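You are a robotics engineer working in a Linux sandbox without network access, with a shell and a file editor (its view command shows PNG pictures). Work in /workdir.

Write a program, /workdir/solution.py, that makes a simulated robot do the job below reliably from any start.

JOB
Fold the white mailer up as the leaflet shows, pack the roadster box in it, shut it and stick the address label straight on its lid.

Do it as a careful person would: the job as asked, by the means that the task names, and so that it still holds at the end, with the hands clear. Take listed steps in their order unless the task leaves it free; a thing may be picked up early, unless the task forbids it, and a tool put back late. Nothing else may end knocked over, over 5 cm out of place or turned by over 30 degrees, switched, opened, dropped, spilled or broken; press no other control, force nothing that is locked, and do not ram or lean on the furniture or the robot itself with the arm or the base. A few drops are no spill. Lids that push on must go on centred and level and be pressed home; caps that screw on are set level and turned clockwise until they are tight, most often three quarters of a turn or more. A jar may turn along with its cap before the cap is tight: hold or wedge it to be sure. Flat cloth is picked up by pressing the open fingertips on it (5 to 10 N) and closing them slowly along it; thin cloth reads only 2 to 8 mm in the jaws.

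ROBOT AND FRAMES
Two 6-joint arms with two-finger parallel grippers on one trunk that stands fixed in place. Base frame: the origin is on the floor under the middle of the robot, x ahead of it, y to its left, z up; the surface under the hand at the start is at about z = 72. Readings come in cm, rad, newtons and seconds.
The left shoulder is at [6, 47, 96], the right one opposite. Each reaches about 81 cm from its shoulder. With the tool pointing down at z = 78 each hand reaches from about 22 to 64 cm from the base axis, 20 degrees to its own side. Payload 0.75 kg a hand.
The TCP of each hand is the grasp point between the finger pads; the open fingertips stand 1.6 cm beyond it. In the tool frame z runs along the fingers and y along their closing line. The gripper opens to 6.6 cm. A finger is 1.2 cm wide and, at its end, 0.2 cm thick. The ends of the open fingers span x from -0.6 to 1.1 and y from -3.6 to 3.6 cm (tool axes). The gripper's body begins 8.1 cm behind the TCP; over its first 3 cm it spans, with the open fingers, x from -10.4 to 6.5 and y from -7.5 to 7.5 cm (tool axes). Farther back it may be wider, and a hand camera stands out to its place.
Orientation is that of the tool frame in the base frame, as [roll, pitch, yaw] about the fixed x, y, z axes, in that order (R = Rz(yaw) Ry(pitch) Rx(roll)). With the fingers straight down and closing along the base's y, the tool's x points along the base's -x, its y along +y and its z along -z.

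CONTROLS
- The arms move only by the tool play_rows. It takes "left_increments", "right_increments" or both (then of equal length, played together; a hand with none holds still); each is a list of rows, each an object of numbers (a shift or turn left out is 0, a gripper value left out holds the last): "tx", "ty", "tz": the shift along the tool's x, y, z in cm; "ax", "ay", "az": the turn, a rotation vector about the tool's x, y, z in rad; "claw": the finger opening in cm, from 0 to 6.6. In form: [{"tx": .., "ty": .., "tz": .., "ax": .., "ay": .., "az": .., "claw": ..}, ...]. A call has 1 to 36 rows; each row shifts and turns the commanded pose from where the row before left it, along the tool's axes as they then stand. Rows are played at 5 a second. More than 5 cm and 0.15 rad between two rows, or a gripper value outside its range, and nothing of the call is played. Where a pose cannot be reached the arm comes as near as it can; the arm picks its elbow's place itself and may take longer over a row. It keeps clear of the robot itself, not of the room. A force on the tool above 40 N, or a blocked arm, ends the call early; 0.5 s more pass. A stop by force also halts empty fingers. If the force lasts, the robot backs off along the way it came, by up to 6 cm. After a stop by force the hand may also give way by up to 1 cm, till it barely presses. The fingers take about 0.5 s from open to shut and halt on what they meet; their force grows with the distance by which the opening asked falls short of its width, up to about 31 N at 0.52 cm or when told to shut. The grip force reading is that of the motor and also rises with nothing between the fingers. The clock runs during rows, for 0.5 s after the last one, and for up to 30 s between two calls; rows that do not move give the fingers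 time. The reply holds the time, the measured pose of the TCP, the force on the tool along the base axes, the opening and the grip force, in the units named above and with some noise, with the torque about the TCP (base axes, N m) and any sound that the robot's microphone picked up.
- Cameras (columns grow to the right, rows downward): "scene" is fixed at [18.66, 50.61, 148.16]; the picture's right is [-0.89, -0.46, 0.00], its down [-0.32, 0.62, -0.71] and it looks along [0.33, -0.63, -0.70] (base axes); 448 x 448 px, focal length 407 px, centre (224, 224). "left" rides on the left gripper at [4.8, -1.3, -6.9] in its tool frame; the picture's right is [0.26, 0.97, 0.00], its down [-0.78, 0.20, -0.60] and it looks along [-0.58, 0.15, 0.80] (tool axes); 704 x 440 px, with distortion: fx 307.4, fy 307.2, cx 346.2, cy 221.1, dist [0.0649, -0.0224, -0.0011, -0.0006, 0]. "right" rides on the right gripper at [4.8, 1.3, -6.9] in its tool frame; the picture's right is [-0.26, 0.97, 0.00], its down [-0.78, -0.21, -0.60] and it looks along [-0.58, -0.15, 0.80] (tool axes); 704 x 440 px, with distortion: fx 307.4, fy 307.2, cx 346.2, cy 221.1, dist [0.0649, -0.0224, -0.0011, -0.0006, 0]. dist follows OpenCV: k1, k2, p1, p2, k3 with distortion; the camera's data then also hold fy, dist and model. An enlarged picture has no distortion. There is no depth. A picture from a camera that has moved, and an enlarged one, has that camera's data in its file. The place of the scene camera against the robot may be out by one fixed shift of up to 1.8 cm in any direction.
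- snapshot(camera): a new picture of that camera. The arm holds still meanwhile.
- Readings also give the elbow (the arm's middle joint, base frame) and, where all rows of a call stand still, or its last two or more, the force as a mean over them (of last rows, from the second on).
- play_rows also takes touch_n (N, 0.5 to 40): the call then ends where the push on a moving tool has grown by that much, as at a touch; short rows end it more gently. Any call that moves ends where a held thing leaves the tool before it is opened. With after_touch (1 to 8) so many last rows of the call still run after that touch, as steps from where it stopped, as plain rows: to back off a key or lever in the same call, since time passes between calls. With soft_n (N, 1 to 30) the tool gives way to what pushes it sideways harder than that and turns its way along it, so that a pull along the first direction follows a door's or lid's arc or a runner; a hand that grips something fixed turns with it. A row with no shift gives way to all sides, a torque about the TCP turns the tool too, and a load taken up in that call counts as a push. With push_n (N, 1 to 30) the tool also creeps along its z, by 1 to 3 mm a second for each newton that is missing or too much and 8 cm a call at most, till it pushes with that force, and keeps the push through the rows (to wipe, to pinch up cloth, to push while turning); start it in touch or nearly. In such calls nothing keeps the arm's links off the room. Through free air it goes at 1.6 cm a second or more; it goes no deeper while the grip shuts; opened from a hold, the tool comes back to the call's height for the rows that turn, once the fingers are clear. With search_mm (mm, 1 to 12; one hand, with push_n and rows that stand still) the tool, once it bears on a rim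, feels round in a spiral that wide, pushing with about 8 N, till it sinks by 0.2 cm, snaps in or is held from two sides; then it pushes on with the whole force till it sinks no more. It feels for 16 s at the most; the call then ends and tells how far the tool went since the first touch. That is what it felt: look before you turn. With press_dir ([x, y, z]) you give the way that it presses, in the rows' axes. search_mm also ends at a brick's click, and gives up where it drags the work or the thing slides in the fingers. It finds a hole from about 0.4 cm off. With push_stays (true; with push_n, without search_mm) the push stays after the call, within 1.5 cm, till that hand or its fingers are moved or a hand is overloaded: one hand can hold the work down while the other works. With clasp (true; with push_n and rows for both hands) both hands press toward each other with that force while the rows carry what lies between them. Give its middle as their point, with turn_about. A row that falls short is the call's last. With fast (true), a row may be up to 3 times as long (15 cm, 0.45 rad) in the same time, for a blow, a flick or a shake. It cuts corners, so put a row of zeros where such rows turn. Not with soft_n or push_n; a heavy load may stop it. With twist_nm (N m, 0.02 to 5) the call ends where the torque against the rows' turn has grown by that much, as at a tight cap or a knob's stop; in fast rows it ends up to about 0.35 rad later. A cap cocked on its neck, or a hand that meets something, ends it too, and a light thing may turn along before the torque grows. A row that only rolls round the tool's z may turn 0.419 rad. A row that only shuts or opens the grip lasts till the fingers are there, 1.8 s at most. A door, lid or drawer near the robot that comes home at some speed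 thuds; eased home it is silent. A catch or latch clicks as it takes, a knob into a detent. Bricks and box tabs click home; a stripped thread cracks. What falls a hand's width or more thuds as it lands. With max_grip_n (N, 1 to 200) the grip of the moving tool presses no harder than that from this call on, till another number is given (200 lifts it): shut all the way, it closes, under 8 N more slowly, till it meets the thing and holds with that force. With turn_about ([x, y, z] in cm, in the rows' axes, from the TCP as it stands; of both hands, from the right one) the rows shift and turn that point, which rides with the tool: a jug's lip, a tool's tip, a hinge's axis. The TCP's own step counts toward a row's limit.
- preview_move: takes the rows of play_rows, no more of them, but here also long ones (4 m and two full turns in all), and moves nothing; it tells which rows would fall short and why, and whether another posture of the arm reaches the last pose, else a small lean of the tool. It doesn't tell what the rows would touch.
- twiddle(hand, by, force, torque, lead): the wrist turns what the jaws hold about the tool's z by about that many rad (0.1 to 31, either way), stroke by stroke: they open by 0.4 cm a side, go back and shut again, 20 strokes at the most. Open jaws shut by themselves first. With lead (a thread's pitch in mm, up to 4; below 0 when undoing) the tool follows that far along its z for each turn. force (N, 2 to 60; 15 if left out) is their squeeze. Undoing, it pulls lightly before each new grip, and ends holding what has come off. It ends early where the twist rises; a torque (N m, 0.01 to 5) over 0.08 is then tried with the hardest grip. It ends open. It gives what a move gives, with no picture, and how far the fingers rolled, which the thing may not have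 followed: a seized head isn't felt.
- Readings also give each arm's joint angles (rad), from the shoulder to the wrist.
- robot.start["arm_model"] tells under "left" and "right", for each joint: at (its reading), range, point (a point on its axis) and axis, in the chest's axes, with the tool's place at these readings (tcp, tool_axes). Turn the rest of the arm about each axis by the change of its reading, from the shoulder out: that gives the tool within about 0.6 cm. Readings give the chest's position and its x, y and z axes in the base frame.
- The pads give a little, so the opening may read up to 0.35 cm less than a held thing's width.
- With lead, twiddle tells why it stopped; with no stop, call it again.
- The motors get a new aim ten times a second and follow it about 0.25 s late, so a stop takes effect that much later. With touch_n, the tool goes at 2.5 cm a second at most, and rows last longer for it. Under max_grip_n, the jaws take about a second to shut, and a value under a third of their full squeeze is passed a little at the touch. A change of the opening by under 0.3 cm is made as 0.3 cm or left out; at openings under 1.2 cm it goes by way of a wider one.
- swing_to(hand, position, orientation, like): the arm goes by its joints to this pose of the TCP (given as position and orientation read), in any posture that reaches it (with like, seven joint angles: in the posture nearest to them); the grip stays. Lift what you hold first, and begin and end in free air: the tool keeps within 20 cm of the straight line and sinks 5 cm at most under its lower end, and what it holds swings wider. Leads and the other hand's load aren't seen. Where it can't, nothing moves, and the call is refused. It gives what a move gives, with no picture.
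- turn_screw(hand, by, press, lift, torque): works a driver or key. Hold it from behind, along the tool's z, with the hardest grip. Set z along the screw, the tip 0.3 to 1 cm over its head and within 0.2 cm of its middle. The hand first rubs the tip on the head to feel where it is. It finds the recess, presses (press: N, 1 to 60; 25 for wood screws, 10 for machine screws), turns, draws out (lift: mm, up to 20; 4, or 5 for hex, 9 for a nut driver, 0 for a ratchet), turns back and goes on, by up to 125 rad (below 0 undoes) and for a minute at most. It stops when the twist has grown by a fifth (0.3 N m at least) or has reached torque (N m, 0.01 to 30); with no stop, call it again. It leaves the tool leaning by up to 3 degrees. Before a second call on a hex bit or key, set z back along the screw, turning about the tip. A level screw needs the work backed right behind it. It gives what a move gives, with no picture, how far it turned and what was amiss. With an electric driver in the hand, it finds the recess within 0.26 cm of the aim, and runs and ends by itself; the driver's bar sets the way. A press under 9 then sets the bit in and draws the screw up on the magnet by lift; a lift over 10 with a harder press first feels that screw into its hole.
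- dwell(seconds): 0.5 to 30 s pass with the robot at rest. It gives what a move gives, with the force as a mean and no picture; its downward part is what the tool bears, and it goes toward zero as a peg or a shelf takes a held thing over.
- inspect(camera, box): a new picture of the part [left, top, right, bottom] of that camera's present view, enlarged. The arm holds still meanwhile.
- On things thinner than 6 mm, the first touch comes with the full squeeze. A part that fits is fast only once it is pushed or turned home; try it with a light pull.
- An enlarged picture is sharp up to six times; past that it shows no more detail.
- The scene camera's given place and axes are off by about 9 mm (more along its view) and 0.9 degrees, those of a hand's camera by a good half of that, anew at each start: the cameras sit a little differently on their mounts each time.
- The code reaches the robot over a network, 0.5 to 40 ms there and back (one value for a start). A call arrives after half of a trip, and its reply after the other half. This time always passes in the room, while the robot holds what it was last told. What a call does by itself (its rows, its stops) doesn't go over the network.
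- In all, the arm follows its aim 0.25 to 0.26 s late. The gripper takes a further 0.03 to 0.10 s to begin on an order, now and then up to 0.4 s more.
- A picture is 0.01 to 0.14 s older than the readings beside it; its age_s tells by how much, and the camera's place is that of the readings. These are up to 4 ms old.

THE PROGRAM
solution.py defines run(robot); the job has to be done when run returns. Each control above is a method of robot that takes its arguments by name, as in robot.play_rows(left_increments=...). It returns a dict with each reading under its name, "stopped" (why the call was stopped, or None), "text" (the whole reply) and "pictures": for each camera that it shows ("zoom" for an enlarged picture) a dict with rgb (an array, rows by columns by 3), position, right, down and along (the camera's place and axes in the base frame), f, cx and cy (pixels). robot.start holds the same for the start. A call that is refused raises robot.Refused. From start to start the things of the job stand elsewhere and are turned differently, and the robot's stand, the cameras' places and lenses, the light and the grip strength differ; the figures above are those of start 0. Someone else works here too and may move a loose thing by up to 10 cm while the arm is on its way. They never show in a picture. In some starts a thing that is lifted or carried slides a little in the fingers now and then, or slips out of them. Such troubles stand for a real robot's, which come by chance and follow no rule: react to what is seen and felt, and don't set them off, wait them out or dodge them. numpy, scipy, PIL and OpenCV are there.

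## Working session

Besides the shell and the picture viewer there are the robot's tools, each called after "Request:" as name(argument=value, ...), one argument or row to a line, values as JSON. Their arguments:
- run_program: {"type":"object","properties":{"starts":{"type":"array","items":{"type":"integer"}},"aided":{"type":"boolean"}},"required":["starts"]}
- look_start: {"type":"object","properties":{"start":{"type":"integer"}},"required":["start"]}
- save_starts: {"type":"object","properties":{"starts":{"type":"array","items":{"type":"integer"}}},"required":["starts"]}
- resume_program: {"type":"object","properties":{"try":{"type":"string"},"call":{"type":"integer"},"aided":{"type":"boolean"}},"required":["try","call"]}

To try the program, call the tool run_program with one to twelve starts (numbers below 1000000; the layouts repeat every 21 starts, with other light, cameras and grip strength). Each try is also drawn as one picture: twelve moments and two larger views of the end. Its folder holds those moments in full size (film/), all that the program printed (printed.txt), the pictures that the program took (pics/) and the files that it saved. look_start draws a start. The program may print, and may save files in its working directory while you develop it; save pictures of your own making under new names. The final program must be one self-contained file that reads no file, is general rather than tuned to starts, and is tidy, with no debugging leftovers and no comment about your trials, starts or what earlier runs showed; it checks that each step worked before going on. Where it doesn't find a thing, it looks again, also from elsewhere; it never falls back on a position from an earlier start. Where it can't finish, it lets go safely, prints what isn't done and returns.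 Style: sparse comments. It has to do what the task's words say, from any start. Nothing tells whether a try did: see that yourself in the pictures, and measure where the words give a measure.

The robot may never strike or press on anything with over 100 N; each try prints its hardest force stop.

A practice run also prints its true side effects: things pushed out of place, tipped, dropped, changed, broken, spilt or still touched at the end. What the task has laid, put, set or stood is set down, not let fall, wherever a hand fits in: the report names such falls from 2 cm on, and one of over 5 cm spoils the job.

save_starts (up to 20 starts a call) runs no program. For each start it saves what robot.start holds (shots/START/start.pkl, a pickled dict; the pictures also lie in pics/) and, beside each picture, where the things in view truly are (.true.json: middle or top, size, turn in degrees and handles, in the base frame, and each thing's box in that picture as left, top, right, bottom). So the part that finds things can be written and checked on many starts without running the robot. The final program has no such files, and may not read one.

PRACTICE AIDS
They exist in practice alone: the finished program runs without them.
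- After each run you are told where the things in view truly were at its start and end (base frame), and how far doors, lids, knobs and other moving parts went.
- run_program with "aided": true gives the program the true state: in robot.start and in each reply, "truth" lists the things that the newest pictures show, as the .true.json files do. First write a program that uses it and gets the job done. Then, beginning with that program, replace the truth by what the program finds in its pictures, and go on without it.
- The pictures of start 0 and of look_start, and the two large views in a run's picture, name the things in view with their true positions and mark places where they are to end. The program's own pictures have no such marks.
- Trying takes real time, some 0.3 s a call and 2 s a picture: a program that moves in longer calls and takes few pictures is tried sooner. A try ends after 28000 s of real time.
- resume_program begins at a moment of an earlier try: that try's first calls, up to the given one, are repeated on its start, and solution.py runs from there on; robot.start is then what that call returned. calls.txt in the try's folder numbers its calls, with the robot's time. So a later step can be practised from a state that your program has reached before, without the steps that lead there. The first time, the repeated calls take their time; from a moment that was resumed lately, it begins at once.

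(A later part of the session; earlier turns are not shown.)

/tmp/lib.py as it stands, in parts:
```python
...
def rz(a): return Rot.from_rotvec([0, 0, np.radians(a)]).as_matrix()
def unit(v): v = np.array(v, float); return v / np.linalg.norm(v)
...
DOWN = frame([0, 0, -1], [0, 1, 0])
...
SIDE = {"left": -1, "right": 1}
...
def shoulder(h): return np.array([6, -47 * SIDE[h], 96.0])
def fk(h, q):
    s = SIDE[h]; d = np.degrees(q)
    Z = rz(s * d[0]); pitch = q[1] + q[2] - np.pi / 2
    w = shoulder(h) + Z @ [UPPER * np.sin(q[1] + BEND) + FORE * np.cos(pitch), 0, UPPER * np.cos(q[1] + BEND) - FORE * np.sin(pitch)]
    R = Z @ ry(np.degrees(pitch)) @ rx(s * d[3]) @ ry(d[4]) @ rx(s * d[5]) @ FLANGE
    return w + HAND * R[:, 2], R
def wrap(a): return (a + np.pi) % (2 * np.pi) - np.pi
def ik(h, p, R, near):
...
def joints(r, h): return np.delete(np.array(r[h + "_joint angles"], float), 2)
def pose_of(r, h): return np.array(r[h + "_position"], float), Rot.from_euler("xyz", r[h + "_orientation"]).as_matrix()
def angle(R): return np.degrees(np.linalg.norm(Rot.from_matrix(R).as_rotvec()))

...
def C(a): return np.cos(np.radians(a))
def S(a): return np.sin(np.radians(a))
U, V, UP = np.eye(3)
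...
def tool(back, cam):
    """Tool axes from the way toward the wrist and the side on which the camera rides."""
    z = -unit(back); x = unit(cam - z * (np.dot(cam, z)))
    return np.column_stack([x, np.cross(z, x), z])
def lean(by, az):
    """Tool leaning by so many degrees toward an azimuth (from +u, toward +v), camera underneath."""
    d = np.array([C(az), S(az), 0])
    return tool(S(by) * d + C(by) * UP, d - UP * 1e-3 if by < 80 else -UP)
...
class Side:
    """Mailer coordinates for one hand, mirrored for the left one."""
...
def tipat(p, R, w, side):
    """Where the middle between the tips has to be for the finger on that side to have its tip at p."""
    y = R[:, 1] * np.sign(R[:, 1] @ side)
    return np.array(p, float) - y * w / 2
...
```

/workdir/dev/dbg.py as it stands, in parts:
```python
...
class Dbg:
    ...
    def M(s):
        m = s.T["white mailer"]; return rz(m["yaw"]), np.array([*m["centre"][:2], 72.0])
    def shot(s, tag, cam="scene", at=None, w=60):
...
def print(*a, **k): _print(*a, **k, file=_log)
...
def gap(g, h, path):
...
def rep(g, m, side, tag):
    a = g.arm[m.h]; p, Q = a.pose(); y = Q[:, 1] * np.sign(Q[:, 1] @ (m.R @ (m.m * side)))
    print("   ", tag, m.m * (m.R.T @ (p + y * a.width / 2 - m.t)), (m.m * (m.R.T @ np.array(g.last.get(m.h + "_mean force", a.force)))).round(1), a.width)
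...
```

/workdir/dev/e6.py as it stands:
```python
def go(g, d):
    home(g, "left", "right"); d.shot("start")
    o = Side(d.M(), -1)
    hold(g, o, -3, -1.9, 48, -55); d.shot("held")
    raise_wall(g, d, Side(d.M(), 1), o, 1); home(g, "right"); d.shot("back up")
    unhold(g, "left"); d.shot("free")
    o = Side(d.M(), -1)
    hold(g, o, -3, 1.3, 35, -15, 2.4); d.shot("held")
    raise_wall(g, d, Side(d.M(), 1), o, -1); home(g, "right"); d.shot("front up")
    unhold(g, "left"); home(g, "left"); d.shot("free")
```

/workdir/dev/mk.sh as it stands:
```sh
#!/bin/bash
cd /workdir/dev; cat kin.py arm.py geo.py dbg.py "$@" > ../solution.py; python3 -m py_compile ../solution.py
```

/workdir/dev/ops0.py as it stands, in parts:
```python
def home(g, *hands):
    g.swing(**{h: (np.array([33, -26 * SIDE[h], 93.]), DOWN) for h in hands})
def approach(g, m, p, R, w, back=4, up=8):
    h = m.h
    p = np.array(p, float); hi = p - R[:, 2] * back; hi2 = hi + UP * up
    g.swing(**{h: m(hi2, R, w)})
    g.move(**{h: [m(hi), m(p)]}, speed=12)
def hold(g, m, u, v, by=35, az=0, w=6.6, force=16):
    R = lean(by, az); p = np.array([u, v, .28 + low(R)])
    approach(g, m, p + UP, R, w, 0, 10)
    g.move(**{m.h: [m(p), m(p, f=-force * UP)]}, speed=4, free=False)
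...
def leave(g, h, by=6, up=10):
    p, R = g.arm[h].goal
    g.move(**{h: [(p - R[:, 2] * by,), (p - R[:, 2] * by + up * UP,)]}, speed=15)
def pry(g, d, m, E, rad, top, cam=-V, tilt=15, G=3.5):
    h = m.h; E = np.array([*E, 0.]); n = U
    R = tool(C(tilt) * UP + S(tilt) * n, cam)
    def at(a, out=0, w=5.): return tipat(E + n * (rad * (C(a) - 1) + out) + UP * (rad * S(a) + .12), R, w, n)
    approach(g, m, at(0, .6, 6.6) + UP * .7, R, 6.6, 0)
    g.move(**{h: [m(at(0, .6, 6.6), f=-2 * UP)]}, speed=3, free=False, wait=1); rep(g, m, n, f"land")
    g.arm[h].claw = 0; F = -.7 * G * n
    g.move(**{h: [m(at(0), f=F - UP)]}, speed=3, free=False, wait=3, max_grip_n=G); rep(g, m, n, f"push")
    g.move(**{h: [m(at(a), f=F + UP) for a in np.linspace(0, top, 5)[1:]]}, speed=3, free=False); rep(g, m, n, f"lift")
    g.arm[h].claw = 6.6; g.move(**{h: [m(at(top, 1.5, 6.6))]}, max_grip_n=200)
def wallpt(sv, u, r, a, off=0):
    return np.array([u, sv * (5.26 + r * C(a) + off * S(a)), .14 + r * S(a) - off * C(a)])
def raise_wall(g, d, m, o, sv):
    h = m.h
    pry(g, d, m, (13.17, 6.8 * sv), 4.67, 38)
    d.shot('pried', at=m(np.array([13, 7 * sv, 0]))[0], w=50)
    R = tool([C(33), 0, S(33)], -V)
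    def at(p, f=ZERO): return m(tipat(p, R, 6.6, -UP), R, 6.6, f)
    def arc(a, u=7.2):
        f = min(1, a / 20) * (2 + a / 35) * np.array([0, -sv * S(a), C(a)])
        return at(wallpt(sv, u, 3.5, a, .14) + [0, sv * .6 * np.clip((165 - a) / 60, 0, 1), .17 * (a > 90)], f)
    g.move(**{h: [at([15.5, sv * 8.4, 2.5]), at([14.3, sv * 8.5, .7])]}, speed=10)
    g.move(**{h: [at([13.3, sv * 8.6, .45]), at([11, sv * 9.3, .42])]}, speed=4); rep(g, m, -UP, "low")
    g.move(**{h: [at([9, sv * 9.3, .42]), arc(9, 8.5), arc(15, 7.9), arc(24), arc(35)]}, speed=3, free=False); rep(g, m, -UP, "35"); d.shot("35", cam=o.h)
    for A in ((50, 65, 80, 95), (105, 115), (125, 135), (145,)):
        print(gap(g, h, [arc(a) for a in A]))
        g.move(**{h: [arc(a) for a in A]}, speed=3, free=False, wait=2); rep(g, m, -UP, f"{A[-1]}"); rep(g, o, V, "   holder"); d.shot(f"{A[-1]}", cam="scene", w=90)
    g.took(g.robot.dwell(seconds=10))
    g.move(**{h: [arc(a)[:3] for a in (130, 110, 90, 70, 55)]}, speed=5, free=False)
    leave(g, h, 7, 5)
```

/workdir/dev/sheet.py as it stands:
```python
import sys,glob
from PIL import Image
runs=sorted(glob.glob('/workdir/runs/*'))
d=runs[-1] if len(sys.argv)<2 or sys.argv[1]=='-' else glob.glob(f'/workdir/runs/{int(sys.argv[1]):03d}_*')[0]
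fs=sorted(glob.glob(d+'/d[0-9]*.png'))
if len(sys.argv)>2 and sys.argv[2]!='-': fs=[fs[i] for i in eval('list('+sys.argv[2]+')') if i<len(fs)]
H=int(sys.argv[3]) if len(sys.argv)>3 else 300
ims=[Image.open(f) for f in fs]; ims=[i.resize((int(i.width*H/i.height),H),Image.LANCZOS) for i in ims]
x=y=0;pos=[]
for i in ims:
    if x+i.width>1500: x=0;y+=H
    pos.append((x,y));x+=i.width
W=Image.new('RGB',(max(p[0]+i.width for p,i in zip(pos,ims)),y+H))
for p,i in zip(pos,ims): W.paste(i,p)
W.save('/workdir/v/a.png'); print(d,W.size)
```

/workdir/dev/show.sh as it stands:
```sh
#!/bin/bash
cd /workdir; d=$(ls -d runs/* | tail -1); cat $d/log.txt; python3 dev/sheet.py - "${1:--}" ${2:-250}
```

```bash
cd /workdir; cat > dev/arm.py <<'EOF'

KEYS = ("tx", "ty", "tz", "ax", "ay", "az", "claw")
TIP = np.array([0.25, 0, 1.6])
def rv(x): return Rot.from_rotvec(x).as_matrix()
def log3(R): return Rot.from_matrix(R).as_rotvec()
STIFF = np.array([170, 330, 300, 35, 100, 35])
LIMITS = np.array([[-3.05, -1.81, .04, -3.05, -1.83, -3.05], [3.05, 1.22, 3.1, 3.05, 2.19, 3.05]])
ZERO = np.zeros(3)
def jac(h, q):
    p, R = fk(h, q); p = p + R @ TIP
    cols = []
    for d in np.eye(6) * 1e-4:
        p1, R1 = fk(h, q + d); cols.append((p1 + R1 @ TIP - p) / 1e-2)
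    return np.array(cols).T

class Arm:
    def __init__(s, h, start):
        s.h = h
        s.q = joints(start, h)
        s.cal = np.zeros(12)
        s.learnt = np.zeros((2, 6))
        s.read(start)
        s.cmd = pose_of(start, h); s.qc = s.q.copy(); s.qd = s.q.copy()
        s.claw = min(start[h + "_grip_width"], 6.6)
        s.goal = s.pose()
        s.run = np.zeros(6); s.f = ZERO; s.ff = np.zeros(6)
    def read(s, r):
        q = joints(r, s.h); q2 = ik(s.h, *pose_of(r, s.h), q)
        s.q = q2 if q2 is not None and np.abs(q2 - q).max() < .01 else q
        s.force = np.array(r[s.h + "_force"]); s.width = r[s.h + "_grip_width"]
    def lag(s, q):
        """How far each joint comes to rest from its command after moving up (row 0) or down (row 1)."""
        p, R = fk(s.h, q); out = np.hypot(*(p - 10 * R[:, 2] - shoulder(s.h))[:2])
        sag, band = np.array([.05, .016 * out - .35, 0, .1, .25, .05]), np.array([.2, .4 + .016 * out, .45, .25, .25, .25])
        return np.radians([sag - band, sag + band]) + s.learnt
    def learn(s):
        miss = s.q - s.qc - s.lag(s.q)
        for j in np.flatnonzero(np.abs(s.run) > .012):
            k = int(s.run[j] < 0); d = np.clip(miss[k, j], -.015, .015)
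            s.learnt[k, j] += .5 * d; s.learnt[1 - k, j] += .15 * d
    def base(s):
        B = rv(s.cal[9:12]); c = np.array([35, 0, 72.])
        return B, c - B @ c + s.cal[6:9]
    def pose(s, q=None):
        p, R = fk(s.h, (s.q if q is None else q) + s.cal[:6]); B, t = s.base()
        return B @ (p + R @ TIP) + t, B @ R
    def solve(s, p, R, near):
        B, t = s.base()
        q = ik(s.h, B.T @ (p - R @ TIP - t), B.T @ R, near + s.cal[:6])
        return None if q is None else q - s.cal[:6]

DATA = []
class Stopped(Exception): pass
class Rig:
    def __init__(s, robot):
        s.robot = robot; s.last = robot.start
        s.arm = {h: Arm(h, robot.start) for h in SIDE}
    def took(s, r):
        s.last = r
        for a in s.arm.values(): a.read(r)
        return r
    def move(s, speed=10., free=True, wait=0, **kw):
        paths = {h: kw.pop(h) for h in SIDE if h in kw}
        n = max(len(p) for p in paths.values())
        pts = {h: [] for h in paths}
        cur = {h: (*s.arm[h].goal, s.arm[h].claw, s.arm[h].f) for h in paths}
        for i in range(n):
            nxt = {}
            for h, path in paths.items():
                w = path[min(i, len(path) - 1)]
                nxt[h] = (np.array(w[0], float), cur[h][1] if len(w) < 2 or w[1] is None else w[1], cur[h][2] if len(w) < 3 or w[2] is None else w[2], ZERO if len(w) < 4 else np.array(w[3], float))
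            m = max(1, *[int(np.ceil(max(np.linalg.norm(nxt[h][0] - cur[h][0]) / (speed / 5), angle(cur[h][1].T @ nxt[h][1]) / min(5.5, speed * .8), np.linalg.norm(nxt[h][3] - cur[h][3]) / max(4, speed)) - 1e-6)) for h in paths])
            for h in paths:
                (p0, R0, c0, f0), (p1, R1, c1, f1) = cur[h], nxt[h]; d = log3(R0.T @ R1)
                pts[h] += [(p0 + (p1 - p0) * k / m, R0 @ rv(d * k / m), c0 + (c1 - c0) * k / m, f0 + (f1 - f0) * k / m) for k in range(1, m + 1)]
            cur = nxt
        plan = {}
        for h in paths:
            a = s.arm[h]; q, e, run = a.qd, a.qc - a.qd - a.ff, a.run.copy(); plan[h] = [(a.cmd, a.claw)]
            for p, R, c, f in pts[h] + pts[h][-1:] * wait:
                q2 = a.solve(p, R, q)
                if q2 is None: raise RuntimeError(f"{h} cannot reach {p}")
                d = q2 - q; q = q2
                run = np.where(d * run < -1e-12, d, run + d); lag = a.lag(q)
                e = e + np.clip(np.where(run > 0, -lag[0], -lag[1]) - e, -.03, .03) * np.clip(np.abs(run) / .003, 0, 1)
                ff = jac(h, q + a.cal[:6]).T @ f / STIFF if f.any() else np.zeros(6)
                plan[h].append((fk(h, q + e + ff), c))
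            pts[h] = plan[h][-1][0], q, q + e + ff, (p, R), c, run, f, ff
        rows = {h: [] for h in paths}
        for i in range(1, len(plan[h])):
            step = {h: (plan[h][i - 1][0][1].T @ (plan[h][i][0][0] - plan[h][i - 1][0][0]), log3(plan[h][i - 1][0][1].T @ plan[h][i][0][1])) for h in paths}
            n = 1 + int(max(max(np.linalg.norm(t) / 4.8, np.linalg.norm(w) / .14) for t, w in step.values()))
            for h, (t, w) in step.items():
                rows[h] += [dict(zip(KEYS, map(float, [*(rv(-w * k / n) @ t / n), *(w / n), np.clip(plan[h][i][1], 0, 6.6)]))) for k in range(n)]
        for i in range(0, len(rows[h]), 36):
            r = s.took(s.robot.play_rows(**{h + "_increments": rows[h][i:i + 36] for h in rows}, **kw))
            if r["stopped"]: raise Stopped(r["stopped"])
        for h in paths:
            a = s.arm[h]; a.cmd, a.qd, a.qc, a.goal, a.claw, a.run, a.f, a.ff = pts[h]
            if np.linalg.norm(a.pose()[0] - a.goal[0]) > (1.5 if free else 3.5): raise Stopped(f"the {h} hand did not get there " + r["text"].split("\n")[-1])
            if free and not a.f.any():
                DATA.append((h, a.qc.copy(), a.q.copy(), a.run.copy(), a.qd.copy(), a.force.copy(), speed)); a.learn()
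    def posture(s, h, p, R):
        a = s.arm[h]; best = None
        for near in ([0, 0, 0, 0, 1, 0], [0, 0, 0, 1.5, 1, 0], [0, 0, 0, -1.5, 1, 0], [0, 0, 0, 0, -1, 0], [0, 0, 0, 2.5, 1, -2.5], [0, 0, 0, -2.5, 1, 2.5]):
            q = a.solve(p, R, np.array(near, float))
            if q is None: raise RuntimeError(f"{h} cannot reach {p}")
            q[[3, 5]] = wrap(q[[3, 5]])
            cost = np.abs(q[3]) * 1.2 + np.abs(q[5]) * .3 + (q[4] < 0) * 1.5 + 100 * ((q < LIMITS[0] + .15) | (q > LIMITS[1] - .15)).sum()
            if best is None or cost < best[0]: best = cost, q
        return best[1]
    def swing(s, h, p, R, claw=None, f=None):
        s.swing_joints(h, s.posture(h, p, R)); s.arm[h].goal = p, R
        if claw is not None: s.arm[h].claw = claw
    def swing_joints(s, h, q):
        a = s.arm[h]; run = q - a.q; lag = a.lag(q); qc = q - np.where(run > 0, lag[0], lag[1]); cmd = fk(h, qc)
        r = s.took(s.robot.swing_to(hand=h, position=cmd[0].tolist(), orientation=Rot.from_matrix(cmd[1]).as_euler("xyz").tolist(), like=np.insert(qc, 2, 0).tolist()))
        if r["stopped"]: raise Stopped(r["stopped"])
        a.cmd, a.qc, a.qd, a.run, a.goal, a.f, a.ff = cmd, qc, q, run, a.pose(q), ZERO, np.zeros(6)
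        DATA.append((h, a.qc.copy(), a.q.copy(), a.run.copy(), a.qd.copy(), a.force.copy(), -1))
    def sync(s, h): s.swing_joints(h, s.arm[h].q.copy())
EOF
python3 - <<'EOF'
s=open('/workdir/dev/ops0.py').read()
s=s.replace("    g.swing(**{h: (np.array([33, -26 * SIDE[h], 93.]), DOWN) for h in hands})","    for h in hands: g.swing(h, np.array([33, -28 * SIDE[h], 93.]), DOWN)")
s=s.replace("g.swing(**{h: m(hi2, R, w)})","g.swing(h, *m(hi2, R, w))").replace("force=16","force=23")
s=s.replace("np.linspace(0, top, 5)[1:]]}, speed=3","np.linspace(0, top, 4)[1:]]}, speed=6")
a=s.index("def raise_wall")
s=s[:a]+'''def raise_wall(g, d, m, o, sv):
    h = m.h; arm = g.arm[h]
    pry(g, d, m, (13.17, 6.8 * sv), 4.67, 38)
    d.shot('pried', at=m(np.array([13, 7 * sv, 0]))[0], w=50)
    R = tool([C(33), 0, S(33)], -V)
    def at(p, f=ZERO): return m(tipat(p, R, 6.6, -UP), R, 6.6, f)
    def arc(a, F=0, u=7.3):
        r = np.interp(a, [10, 35], [3.5, 3.9])
        return at(wallpt(sv, u, r, a, .14) + [0, sv * .6 * np.clip((175 - a) / 60, 0, 1), .17 * (a > 90)], F * np.array([0, -sv * S(a), C(a)]))
    g.move(**{h: [at([15.5, sv * 8.4, 2.5]), at([14.3, sv * 8.5, .7])]}, speed=10)
    g.move(**{h: [at([13.3, sv * 8.6, .45]), at([11, sv * 9.3, .42])]}, speed=4); rep(g, m, -UP, "low")
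    g.move(**{h: [at([9, sv * 9.3, .42]), arc(9, 4, 8.5), arc(15, 7, 7.8), arc(22, 8, 7)]}, speed=4, free=False); d.at(h); d.shot("22", cam=o.h)
    for A in ((35,), (50,), (65, 80), (95, 110), (125, 135), (145,)):
        print(gap(g, h, [arc(a) for a in A]))
        g.move(**{h: [arc(a, 7) for a in A]}, speed=4, free=False); d.at(h, A); d.at(o.h, "   holder"); d.shot(f"{A[-1]}", cam="scene", w=90)
    g.took(g.robot.dwell(seconds=10))
    g.move(**{h: [arc(a) for a in (130, 110, 90, 70, 55)]}, speed=5, free=False)
    leave(g, h, 7, 5)
'''
open('/workdir/dev/ops0.py','w').write(s)
EOF
dev/mk.sh ops0.py e6.py
```

```text
(no output)
```

Request:
run_program(
  starts=[8],
  aided=true,
)

```text
start 8: the program ran to its end; ended at 70 s after 53 calls; force stops 1, the hardest at 40 N; side effects: none; picture: runs/031_start8/film.png
truly, at the start (base frame, cm): white mailer middle [37.9, -1.5, 72.1], turned -85.0 degrees; roadster box middle [53.6, 31.9, 73.7], turned 41.0 degrees; white mailer inside top [38.3, -1.5, 72.3], turned -85.0 degrees; address label middle [52.9, -34.6, 79.5], turned -79.0 degrees; white mailer left outer wall middle [36.9, 9.7, 72.1], turned to -0.0 degrees (shut 90.0, open 0.0); white mailer left wall top middle [36.6, 12.4, 72.1], turned to 0.0 degrees (shut 90.0, open 0.0); white mailer left front ear middle [29.4, 8.5, 72.1], turned to -0.0 degrees (shut 90.0, open 0.0); white mailer left inner wall middle [36.4, 15.1, 72.1], turned to 0.0 degrees (shut 90.0, open 0.0); white mailer left back ear middle [44.4, 9.9, 72.1], turned to 0.0 degrees (shut 90.0, open 0.0); white mailer right front ear middle [31.3, -12.9, 72.1], turned to -0.0 degrees (shut 90.0, open 0.0); white mailer front wall middle [30.3, -2.2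, 72.1], turned to 0.0 degrees (shut 90.0, open 0.0); white mailer right outer wall middle [38.9, -12.7, 72.1], turned to -0.0 degrees (shut 90.0, open 0.0); white mailer right wall top middle [39.1, -15.4, 72.1], turned to 0.0 degrees (shut 90.0, open 0.0); white mailer right inner wall middle [39.4, -18.1, 72.1], turned to 0.0 degrees (shut 90.0, open 0.0); white mailer back wall middle [45.5, -0.8, 72.1], turned to -0.0 degrees (shut 90.0, open 0.0); white mailer left lid wing middle [52.2, 9.2, 72.1], turned to 0.0 degrees (shut 90.0, open 0.0)
truly, at the end (base frame, cm): white mailer middle [38.4, -1.3, 72.1], turned -91.0 degrees; roadster box middle [53.6, 31.9, 73.7], turned 41.0 degrees; white mailer inside top [38.8, -1.3, 72.3], turned -91.0 degrees; address label middle [52.9, -34.6, 79.5], turned -79.0 degrees; white mailer right front ear middle [30.7, -11.9, 72.2], turned to 0.1 degrees (shut 90.0, open 0.0); white mailer back wall middle [46.1, -1.4, 72.2], turned to 0.2 degrees (shut 90.0, open 0.0); white mailer right wall top middle [38.2, -15.3, 72.2], turned to -0.0 degrees (shut 90.0, open 0.0); white mailer right outer wall middle [38.2, -12.5, 72.2], turned to 0.7 degrees (shut 90.0, open 0.0); white mailer right inner wall middle [38.1, -17.9, 72.2], turned to -0.0 degrees (shut 90.0, open 0.0); white mailer front wall middle [30.8, -1.1, 72.2], turned to 0.2 degrees (shut 90.0, open 0.0); white mailer right back ear middle [45.7, -12.1, 72.2], turned to 0.4 degrees (shut 90.0, open 0.0); white mailer left outer wall middle [38.6, 10.0, 72.2], turned to 0.3 degrees (shut 90.0, open 0.0); white mailer lid middle [53.5, -1.5, 72.2], turned to -0.2 degrees (shut 90.0, open 0.0); white mailer left back ear middle [46.1, 9.4, 72.2], turned to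 0.1 degrees (shut 90.0, open 0.0); white mailer left front ear middle [31.0, 9.6, 72.2], turned to 0.1 degrees (shut 90.0, open 0.0); white mailer right lid wing middle [53.5, -10.9, 72.2], turned to 0.0 degrees (shut 90.0, open 0.0)
truly, parts that move: white mailer left outer wall turns from 90 (shut) to 0 (open) degrees: -0 at the start, -0 to 0.3 on the way, 0.3 at the end; white mailer left wall top turns from 90 (shut) to 0 (open) degrees: 0 at the start, 0 to 0 on the way, -0 at the end; white mailer left front ear turns from 90 (shut) to 0 (open) degrees: -0 at the start, -0 to 0.1 on the way, 0.1 at the end; white mailer left inner wall turns from 90 (shut) to 0 (open) degrees: 0 at the start, 0 to 0 on the way, 0 at the end; white mailer left back ear turns from 90 (shut) to 0 (open) degrees: 0 at the start, 0 to 0.1 on the way, 0.1 at the end; white mailer right front ear turns from 90 (shut) to 0 (open) degrees: -0 at the start, -0 to 1.3 on the way, 0.1 at the end; white mailer front wall turns from 90 (shut) to 0 (open) degrees: 0 at the start, 0 to 0.4 on the way, 0.2 at the end; white mailer right outer wall turns from 90 (shut) to 0 (open) degrees: -0 at the start, -0 to 0.7 on the way, 0.7 at the end
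```

```bash
cd /workdir; dev/show.sh - 210
```

```text
[0] start:  M=[37.9, -1.5, 72.1] -85.0 t0
[1] held:  M=[37.9, -1.5, 72.1] -85.0 t0
    land [13.96  6.52  0.22] [ 11.  -13.6  18. ] 6.61
    push [13.86  6.57  0.2 ] [ 9.2 -9.4 22.8] 5.92
    lift [11.67  6.33  2.26] [-0.7  1.6 -3.7] 4.3
[2] pried: RBE=1 M=[37.9, -1.5, 72.1] -85.0 t0
    low [11.7   9.8   0.34] [ 4.7 -2.2  6.5] 6.58
     r tip [4.34 8.87 4.41] err [-0.86 -0.46  0.25] F [ 0.3 -0.8 -2.8] w 6.61
[3] 22:  M=[37.8, -1.5, 72.1] -85.0 t0
gap 9.6 body z 3.3 q4..6 [ 1.4  0.9 -0.6] [ 1.4  0.9 -0.6]
    (35,) r tip [4.94 8.71 4.98] err [-0.57 -0.53 -0.05] F [-2.9  6.  -4.5] w 6.61
       holder l tip [ 3.04 -2.04  0.62] err [ 0.04 -0.24 -0.1 ] F [-0.2 -0.1 25.3] w 6.61
[4] 35:  M=[37.8, -1.5, 72.1] -85.0 t0
gap 8.8 body z 4.0 q4..6 [ 1.4  0.9 -0.6] [ 1.4  0.9 -0.6]
    (50,) r tip [4.53 7.52 5.59] err [-0.98 -1.05 -0.21] F [-3.1  5.7 -4.7] w 6.61
       holder l tip [ 3.04 -2.04  0.62] err [ 0.04 -0.24 -0.1 ] F [-0.2 -0.2 25.9] w 6.61
[5] 50:  M=[37.8, -1.5, 72.1] -85.0 t0
gap 7.3 body z 4.6 q4..6 [ 1.4  0.9 -0.6] [ 1.4  0.9 -0.6]
    (65, 80) r tip [4.69 5.21 5.89] err [-0.82 -1.57 -0.83] F [-2.2  6.4 -4.2] w 6.61
       holder l tip [ 3.04 -2.05  0.62] err [ 0.04 -0.25 -0.1 ] F [ 0.1  0.1 25.4] w 6.61
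[6] 80:  M=[37.8, -1.5, 72.1] -85.0 t0
gap 6.3 body z 5.0 q4..6 [ 1.4  0.9 -0.7] [ 1.5  0.9 -0.6]
    (95, 110) r tip [5.02 2.95 5.41] err [-0.49 -1.81 -1.38] F [-2.6  5.6 -3.7] w 6.61
       holder l tip [ 3.04 -2.05  0.63] err [ 0.04 -0.25 -0.09] F [ 0.1 -0.4 26.4] w 6.61
[7] 110:  M=[37.8, -1.5, 72.1] -85.0 t0
gap 5.1 body z 4.2 q4..6 [ 1.5  0.8 -0.8] [ 1.5  0.8 -0.7]
    (125, 135) r tip [5.32 1.46 4.41] err [-0.2  -1.64 -1.53] F [-3.2  4.6 -4.3] w 6.61
       holder l tip [ 3.04 -2.05  0.63] err [ 0.04 -0.25 -0.09] F [ 0.3 -0.  25.5] w 6.61
[8] 135:  M=[37.8, -1.5, 72.1] -85.0 t0
gap 4.7 body z 3.7 q4..6 [ 1.5  0.8 -0.8] [ 1.5  0.8 -0.8]
    (145,) r tip [5.38 1.08 4.06] err [-0.13 -1.47 -1.37] F [-0.8  0.9 -0.5] w 6.61
       holder l tip [ 3.04 -2.05  0.63] err [ 0.04 -0.25 -0.09] F [-0.3 -0.2 25.6] w 6.61
[9] 145:  M=[37.8, -1.5, 72.1] -85.0 t0
[10] back up:  M=[37.8, -1.5, 72.1] -85.0 t0
[11] free:  M=[37.8, -1.5, 72.2] -85.0 t0
[12] held:  M=[37.9, -1.8, 72.1] -85.0 t0
    land [13.55 -7.28  0.21] [ 7.5 -8.  12.3] 6.61
    push [13.36 -7.16  0.18] [ 6.9 -6.6 19.6] 5.35
    lift [11.21 -6.98  3.29] [ 0.6 -1.2 -2.8] 3.74
[13] pried: RFE=1 M=[37.9, -1.8, 72.1] -85.0 t0
STOPPED stopped in row 6 (left hand): the force on the tool passed its limit at 40 N (the readings are from after the stop); the commanded pose is now the measured one
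     l tip [2.45 1.41 0.66] err [-0.24  0.19  0.03] F [-2.1 -0.4  3. ] w 2.42
     r tip [10.5  -8.38  3.05] err [-2.01  0.12 -0.42] F [-1.3 -0.6  0.7] w 6.58
[14] stop: ROW=1 M=[38.4, -1.3, 72.1] -91.0 t0
[15] stop: ROW=1 M=[38.4, -1.3, 72.1] -91.0 t0
[16] stop: ROW=1 M=[38.4, -1.3, 72.1] -91.0 t0
/workdir/runs/031_start8 (1470, 630)
```

View /workdir/v/a.png

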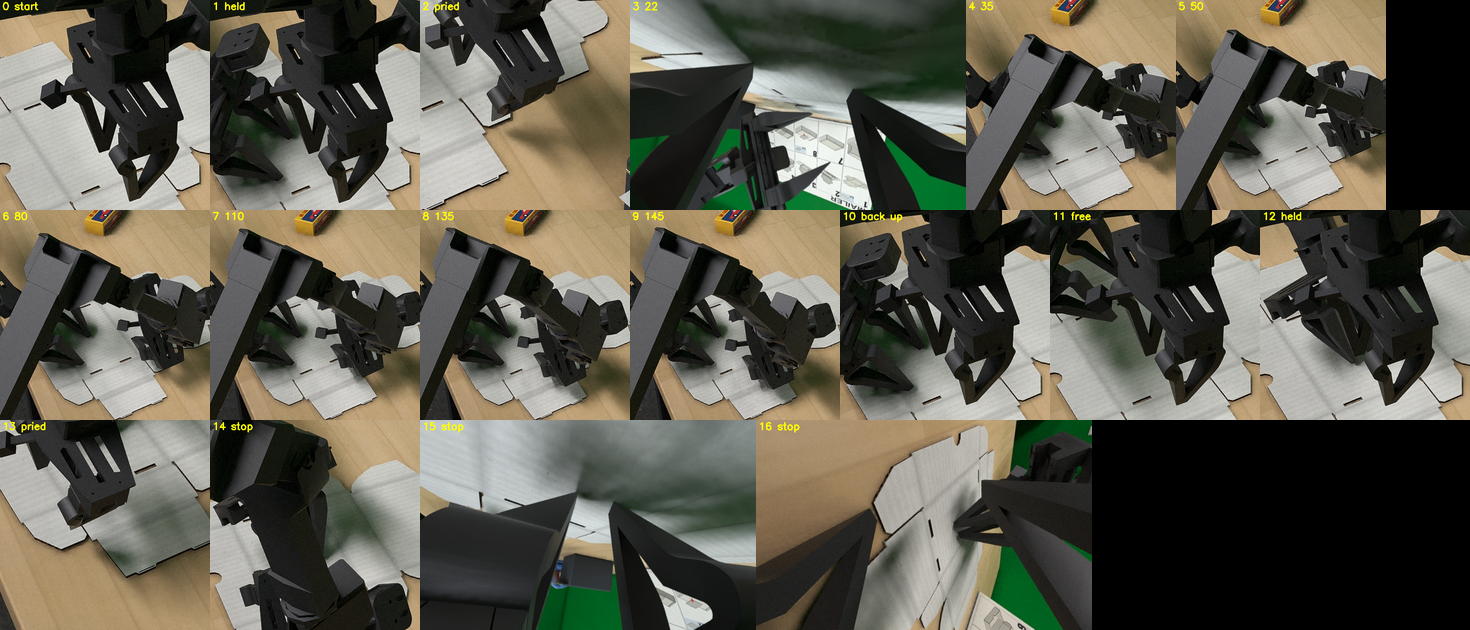

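```bash
cd /workdir; cat > dev/e7.py <<'EOF'
def go(g, d):
    home(g, "right"); m = Side(d.M(), 1); h = "right"; a = g.arm[h]
    R = tool(C(15) * UP + S(15) * U, -V)
    def at(z, f=0): return m(tipat([16, 8, z], R, 6.6, U), R, 6.6, -f * UP)
    def show(t):
        rep(g, m, U, t); print("         q-qc", np.degrees(a.q - a.qc), "run", np.sign(a.run), "cmd-meas", m.R.T @ (a.cmd[0] - pose_of(g.last, h)[0]))
    g.swing(h, *at(8)[:2]); g.move(right=[at(.8)], speed=12); show("above")
    for z in (.5, .3, .2, .1, 0, -.2, -.5):
        g.move(right=[at(z)], speed=3, free=False, wait=2); show(z)
    g.took(g.robot.dwell(seconds=3)); show("dwell")
    for z in (-.3, 0, .2, .4, .8, 3):
        g.move(right=[at(z)], speed=3, free=False, wait=2); show(z)
    g.move(right=[at(.8)], speed=12); show("above")
    g.move(right=[at(.12, 2)], speed=3, free=False, wait=1); show("land")
    g.move(right=[at(3)], speed=12); g.move(right=[at(1)], speed=12); show("above")
    try: g.move(right=[at(-1)], speed=1.5, free=False, touch_n=3)
    except Stopped as e: print(e)
    show("touch"); g.took(g.robot.dwell(seconds=1)); show("dwell")
    for i in range(4):
        g.took(g.robot.play_rows(right_increments=[{"claw": 6.6 - 1 - i}, {}, {}], max_grip_n=3.5)); show("shut")
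EOF
dev/mk.sh ops0.py e7.py
```

```text
(no output)
```

Request:
run_program(
  starts=[8],
  aided=true,
)

```text
start 8: the program ran to its end; ended at 36 s after 27 calls; force stops 0; side effects: none; picture: runs/032_start8/film.png
truly, at the start (base frame, cm): white mailer middle [37.9, -1.5, 72.1], turned -85.0 degrees; roadster box middle [53.6, 31.9, 73.7], turned 41.0 degrees; white mailer inside top [38.3, -1.5, 72.3], turned -85.0 degrees; address label middle [52.9, -34.6, 79.5], turned -79.0 degrees; white mailer left outer wall middle [36.9, 9.7, 72.1], turned to -0.0 degrees (shut 90.0, open 0.0); white mailer left wall top middle [36.6, 12.4, 72.1], turned to 0.0 degrees (shut 90.0, open 0.0); white mailer left front ear middle [29.4, 8.5, 72.1], turned to -0.0 degrees (shut 90.0, open 0.0); white mailer left inner wall middle [36.4, 15.1, 72.1], turned to 0.0 degrees (shut 90.0, open 0.0); white mailer left back ear middle [44.4, 9.9, 72.1], turned to 0.0 degrees (shut 90.0, open 0.0); white mailer right front ear middle [31.3, -12.9, 72.1], turned to -0.0 degrees (shut 90.0, open 0.0); white mailer front wall middle [30.3, -2.2, 72.1], turned to 0.0 degrees (shut 90.0, open 0.0); white mailer right outer wall middle [38.9, -12.7, 72.1], turned to -0.0 degrees (shut 90.0, open 0.0); white mailer right wall top middle [39.1, -15.4, 72.1], turned to 0.0 degrees (shut 90.0, open 0.0); white mailer right inner wall middle [39.4, -18.1, 72.1], turned to 0.0 degrees (shut 90.0, open 0.0); white mailer back wall middle [45.5, -0.8, 72.1], turned to -0.0 degrees (shut 90.0, open 0.0); white mailer left lid wing middle [52.2, 9.2, 72.1], turned to 0.0 degrees (shut 90.0, open 0.0)
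truly, at the end (base frame, cm): white mailer middle [37.9, -1.5, 72.1], turned -85.0 degrees; roadster box middle [53.6, 31.9, 73.7], turned 41.0 degrees; white mailer inside top [38.3, -1.5, 72.3], turned -85.0 degrees; address label middle [52.9, -34.6, 79.5], turned -79.0 degrees; white mailer right back ear middle [46.3, -11.5, 72.1], turned to 0.0 degrees (shut 90.0, open 0.0); white mailer right wall top middle [39.1, -15.4, 72.1], turned to 0.0 degrees (shut 90.0, open 0.0); white mailer right lid wing middle [53.9, -9.5, 72.1], turned to 0.0 degrees (shut 90.0, open 0.0); white mailer right outer wall middle [38.9, -12.7, 72.1], turned to -0.0 degrees (shut 90.0, open 0.0); white mailer right inner wall middle [39.4, -18.1, 72.1], turned to 0.0 degrees (shut 90.0, open 0.0); white mailer back wall middle [45.5, -0.8, 72.1], turned to -0.0 degrees (shut 90.0, open 0.0); white mailer lid middle [53.0, -0.2, 72.1], turned to -0.0 degrees (shut 90.0, open 0.0); white mailer right front ear middle [31.3, -12.9, 72.1], turned to -0.0 degrees (shut 90.0, open 0.0); white mailer tuck flap middle [60.1, 0.5, 72.1], turned to 0.0 degrees (shut 90.0, open 0.0); white mailer front wall middle [30.3, -2.2, 72.1], turned to 0.0 degrees (shut 90.0, open 0.0); label feeder middle [57.1, -33.7, 75.7], turned -79.0 degrees; white mailer left lid wing middle [52.2, 9.2, 72.1], turned to 0.0 degrees (shut 90.0, open 0.0)
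truly, parts that move: white mailer left outer wall turns from 90 (shut) to 0 (open) degrees: -0 at the start, -0 to -0 on the way, -0 at the end; white mailer left wall top turns from 90 (shut) to 0 (open) degrees: 0 at the start, 0 to 0 on the way, 0 at the end; white mailer left front ear turns from 90 (shut) to 0 (open) degrees: -0 at the start, -0 to -0 on the way, -0 at the end; white mailer left inner wall turns from 90 (shut) to 0 (open) degrees: 0 at the start, 0 to 0 on the way, 0 at the end; white mailer left back ear turns from 90 (shut) to 0 (open) degrees: 0 at the start, 0 to 0 on the way, 0 at the end; white mailer right front ear turns from 90 (shut) to 0 (open) degrees: -0 at the start, -0 to -0 on the way, -0 at the end; white mailer front wall turns from 90 (shut) to 0 (open) degrees: 0 at the start, 0 to 0 on the way, 0 at the end; white mailer right outer wall turns from 90 (shut) to 0 (open) degrees: -0 at the start, -0 to -0 on the way, -0 at the end
```

```bash
cd /workdir; cat $(ls -d runs/* | tail -1)/log.txt | paste - - | sed 's/  */ /g'
```

```text
 above [16.45 7.62 0.25] [ 4.8 -6.4 13.9] 6.61	 q-qc [-0.07 -0.26 0.22 -0.31 0.95 0.39] run [ 1. 1. -1. 1. -1. -1.] cmd-meas [-0.25 0.3 -0.09]
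 0.5 [16.4 7.68 0.25] [ 8.1 -11.4 13. ] 6.61	 q-qc [-0.15 -0.35 0.66 -0.54 1.24 1.53] run [ 1. 1. -1. 1. -1. -1.] cmd-meas [-0.52 0.55 0.06]
 0.3 [16.37 7.72 0.25] [ 9.4 -13.5 16. ] 6.61	 q-qc [-0.24 -0.54 0.6 -0.56 1.45 1.7 ] run [ 1. 1. -1. 1. -1. -1.] cmd-meas [-0.55 0.48 -0.14]
 0.2 [16.34 7.77 0.25] [ 9.9 -12.8 17.4] 6.61	 q-qc [-0.28 -0.63 0.56 -0.57 1.45 1.71] run [ 1. 1. -1. 1. -1. -1.] cmd-meas [-0.56 0.4 -0.24]
 0.1 [16.32 7.81 0.25] [ 9.7 -12. 17.5] 6.61	 q-qc [-0.29 -0.75 0.57 -0.66 1.44 1.79] run [ 1. 1. -1. 1. -1. -1.] cmd-meas [-0.57 0.35 -0.34]
 0 [16.31 7.83 0.25] [ 11.1 -12.5 19.1] 6.61	 q-qc [-0.3 -0.83 0.49 -0.71 1.59 1.86] run [ 1. 1. -1. 1. -1. -1.] cmd-meas [-0.56 0.32 -0.44]
 -0.2 [16.31 7.81 0.23] [ 11.9 -15.5 22.4] 6.61	 q-qc [-0.32 -1.12 0.66 -0.69 1.66 1.98] run [ 1. 1. -1. 1. -1. -1.] cmd-meas [-0.58 0.34 -0.63]
 -0.5 [16.31 7.82 0.22] [ 13.8 -18.7 26.4] 6.61	 q-qc [-0.36 -1.47 0.71 -0.71 1.93 2.09] run [ 1. 1. -1. 1. -1. -1.] cmd-meas [-0.58 0.31 -0.92]
 dwell [16.29 7.84 0.22] [ 14.3 -19.6 27.8] 6.61	 q-qc [-0.35 -1.44 0.64 -0.75 1.9 2.36] run [ 1. 1. -1. 1. -1. -1.] cmd-meas [-0.57 0.28 -0.92]
 -0.3 [16.29 7.82 0.26] [ 3.3 -4.1 10. ] 6.61	 q-qc [-0.33 1.01 0.19 -0.27 1.06 1.8 ] run [-1. -1. 1. -1. 1. 1.] cmd-meas [-0.67 0.59 1.07]
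 0 [16.3 7.81 0.28] [ 1.3 -0.4 6.4] 6.61	 q-qc [-0.24 1.15 0.18 -0.11 0.3 1.1 ] run [-1. -1. 1. -1. 1. 1.] cmd-meas [-0.51 0.44 1.16]
 0.2 [16.3 7.81 0.28] [-1.1 3.2 3.8] 6.61	 q-qc [-0.21 1.35 0.2 -0.05 0.01 0.71] run [-1. -1. 1. -1. 1. 1.] cmd-meas [-0.48 0.44 1.34]
 0.4 [16.3 7.82 0.28] [ 0. 0.3 -1.1] 6.61	 q-qc [-0.21 1.66 0.05 0.06 -0.01 0.31] run [-1. -1. 1. -1. 1. 1.] cmd-meas [-0.46 0.44 1.54]
 0.8 [16.36 7.71 0.3 ] [-1.7 2.4 -2.1] 6.61	 q-qc [-0.16 2.07 0.09 0.07 -0.19 0.05] run [-1. -1. 1. -1. 1. 1.] cmd-meas [-0.49 0.57 1.93]
 3 [16.46 7.46 1.91] [-1.3 2.4 -2.7] 6.61	 q-qc [-0.07 2.74 0.2 0.15 -0.01 -0.18] run [-1. -1. -1. -1. 1. 1.] cmd-meas [-0.52 0.87 2.6 ]
 above [16.26 7.83 0.53] [ 1.7 -2.9 2.1] 6.61	 q-qc [-0.07 0.11 0.6 -0.36 0.46 0.26] run [ 1. 1. -1. 1. -1. -1.] cmd-meas [-0.4 0.46 0.42]
 land [16.24 7.86 0.23] [ 7.5 -10.3 14. ] 6.61	 q-qc [-0.13 -0.84 1.03 -0.18 0.42 0.44] run [ 1. 1. -1. 1. -1. -1.] cmd-meas [-0.36 0.37 -0.27]
 above [16.13 7.86 0.78] [ 1.4 -1. 2. ] 6.61	 q-qc [-0.1 0.17 0.35 0.02 0.23 0.03] run [ 1. 1. -1. 1. -1. -1.] cmd-meas [-0.24 0.28 0.33]
stopped in row 3 (right hand): the force on the tool changed by as much as was asked; the commanded pose now lies on the row's line, as far along as the tool got	 touch [16.25 7.7 0.29] [ 0.8 -2.6 -1.1] 6.61
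 q-qc [-0.09 0.83 0.12 -0.17 0.41 0.21] run [ 1. 1. -1. 1. -1. -1.] cmd-meas [-0.34 0.42 0.85]	 dwell [16.25 7.7 0.31] [ 0.6 -1.3 -0.4] 6.61
 q-qc [-0.09 0.81 0.13 -0.17 0.43 0.22] run [ 1. 1. -1. 1. -1. -1.] cmd-meas [-0.34 0.42 0.83]	 shut [15.68 7.72 0.42] [-1. 1.6 -0.8] 5.6
 q-qc [-0.09 0.87 0.06 0.05 0.38 0.07] run [ 1. 1. -1. 1. -1. -1.] cmd-meas [-0.27 0.4 0.84]	 shut [15.22 7.75 0.54] [-1.3 1.8 -0.7] 4.58
 q-qc [-0.08 0.85 0.12 -0.08 0.22 0.24] run [ 1. 1. -1. 1. -1. -1.] cmd-meas [-0.29 0.37 0.85]	 shut [14.76 7.74 0.66] [-0.9 1.5 -0.7] 3.6
 q-qc [-0.09 0.84 0.16 -0.05 0.22 0.33] run [ 1. 1. -1. 1. -1. -1.] cmd-meas [-0.31 0.38 0.86]	 shut [14.38 7.76 0.79] [-0.3 0.9 -0.6] 2.59
 q-qc [-0.07 0.82 0.14 -0.56 0.29 0.81] run [ 1. 1. -1. 1. -1. -1.] cmd-meas [-0.4 0.36 0.86]	
```

```bash
cd /workdir; cat > dev/e7.py <<'EOF'
def go(g, d):
    rng = np.random.default_rng(int(g.robot.start["left_position"][0] * 100))
    home(g, "left", "right")
    for i in range(12):
        goals = {}
        for h in SIDE:
            while True:
                k = rng.integers(3)
                R = [lean(rng.uniform(0, 50), rng.uniform(-50, 30)), tool([C(35), rng.uniform(-.3, .3), S(35)], -V), tool([.3, rng.uniform(-.3, .3), 1], -V)][k]
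                p = np.array([rng.uniform(12, 18), rng.uniform(-8, 10), rng.uniform(9, 14)])
                m = Side((rz(-90), np.array([38, 0, 72.])), SIDE[h]); w = m(p, R)
                try:
                    q = g.posture(h, *w[:2])
                    if q[4] > .5: break
                except RuntimeError: pass
            goals[h] = w[:2]; g.swing(h, *w[:2])
        for j in range(4):
            step = rng.choice([1., 2.5, 4])
            try: g.move(**{h: [(goals[h][0] + unit(rng.normal(size=3)) * step,)] for h in SIDE}, speed=rng.choice([3, 6, 12]))
            except (RuntimeError, Stopped) as e: print(e); break
EOF
dev/mk.sh ops0.py e7.py
```

```text
(no output)
```

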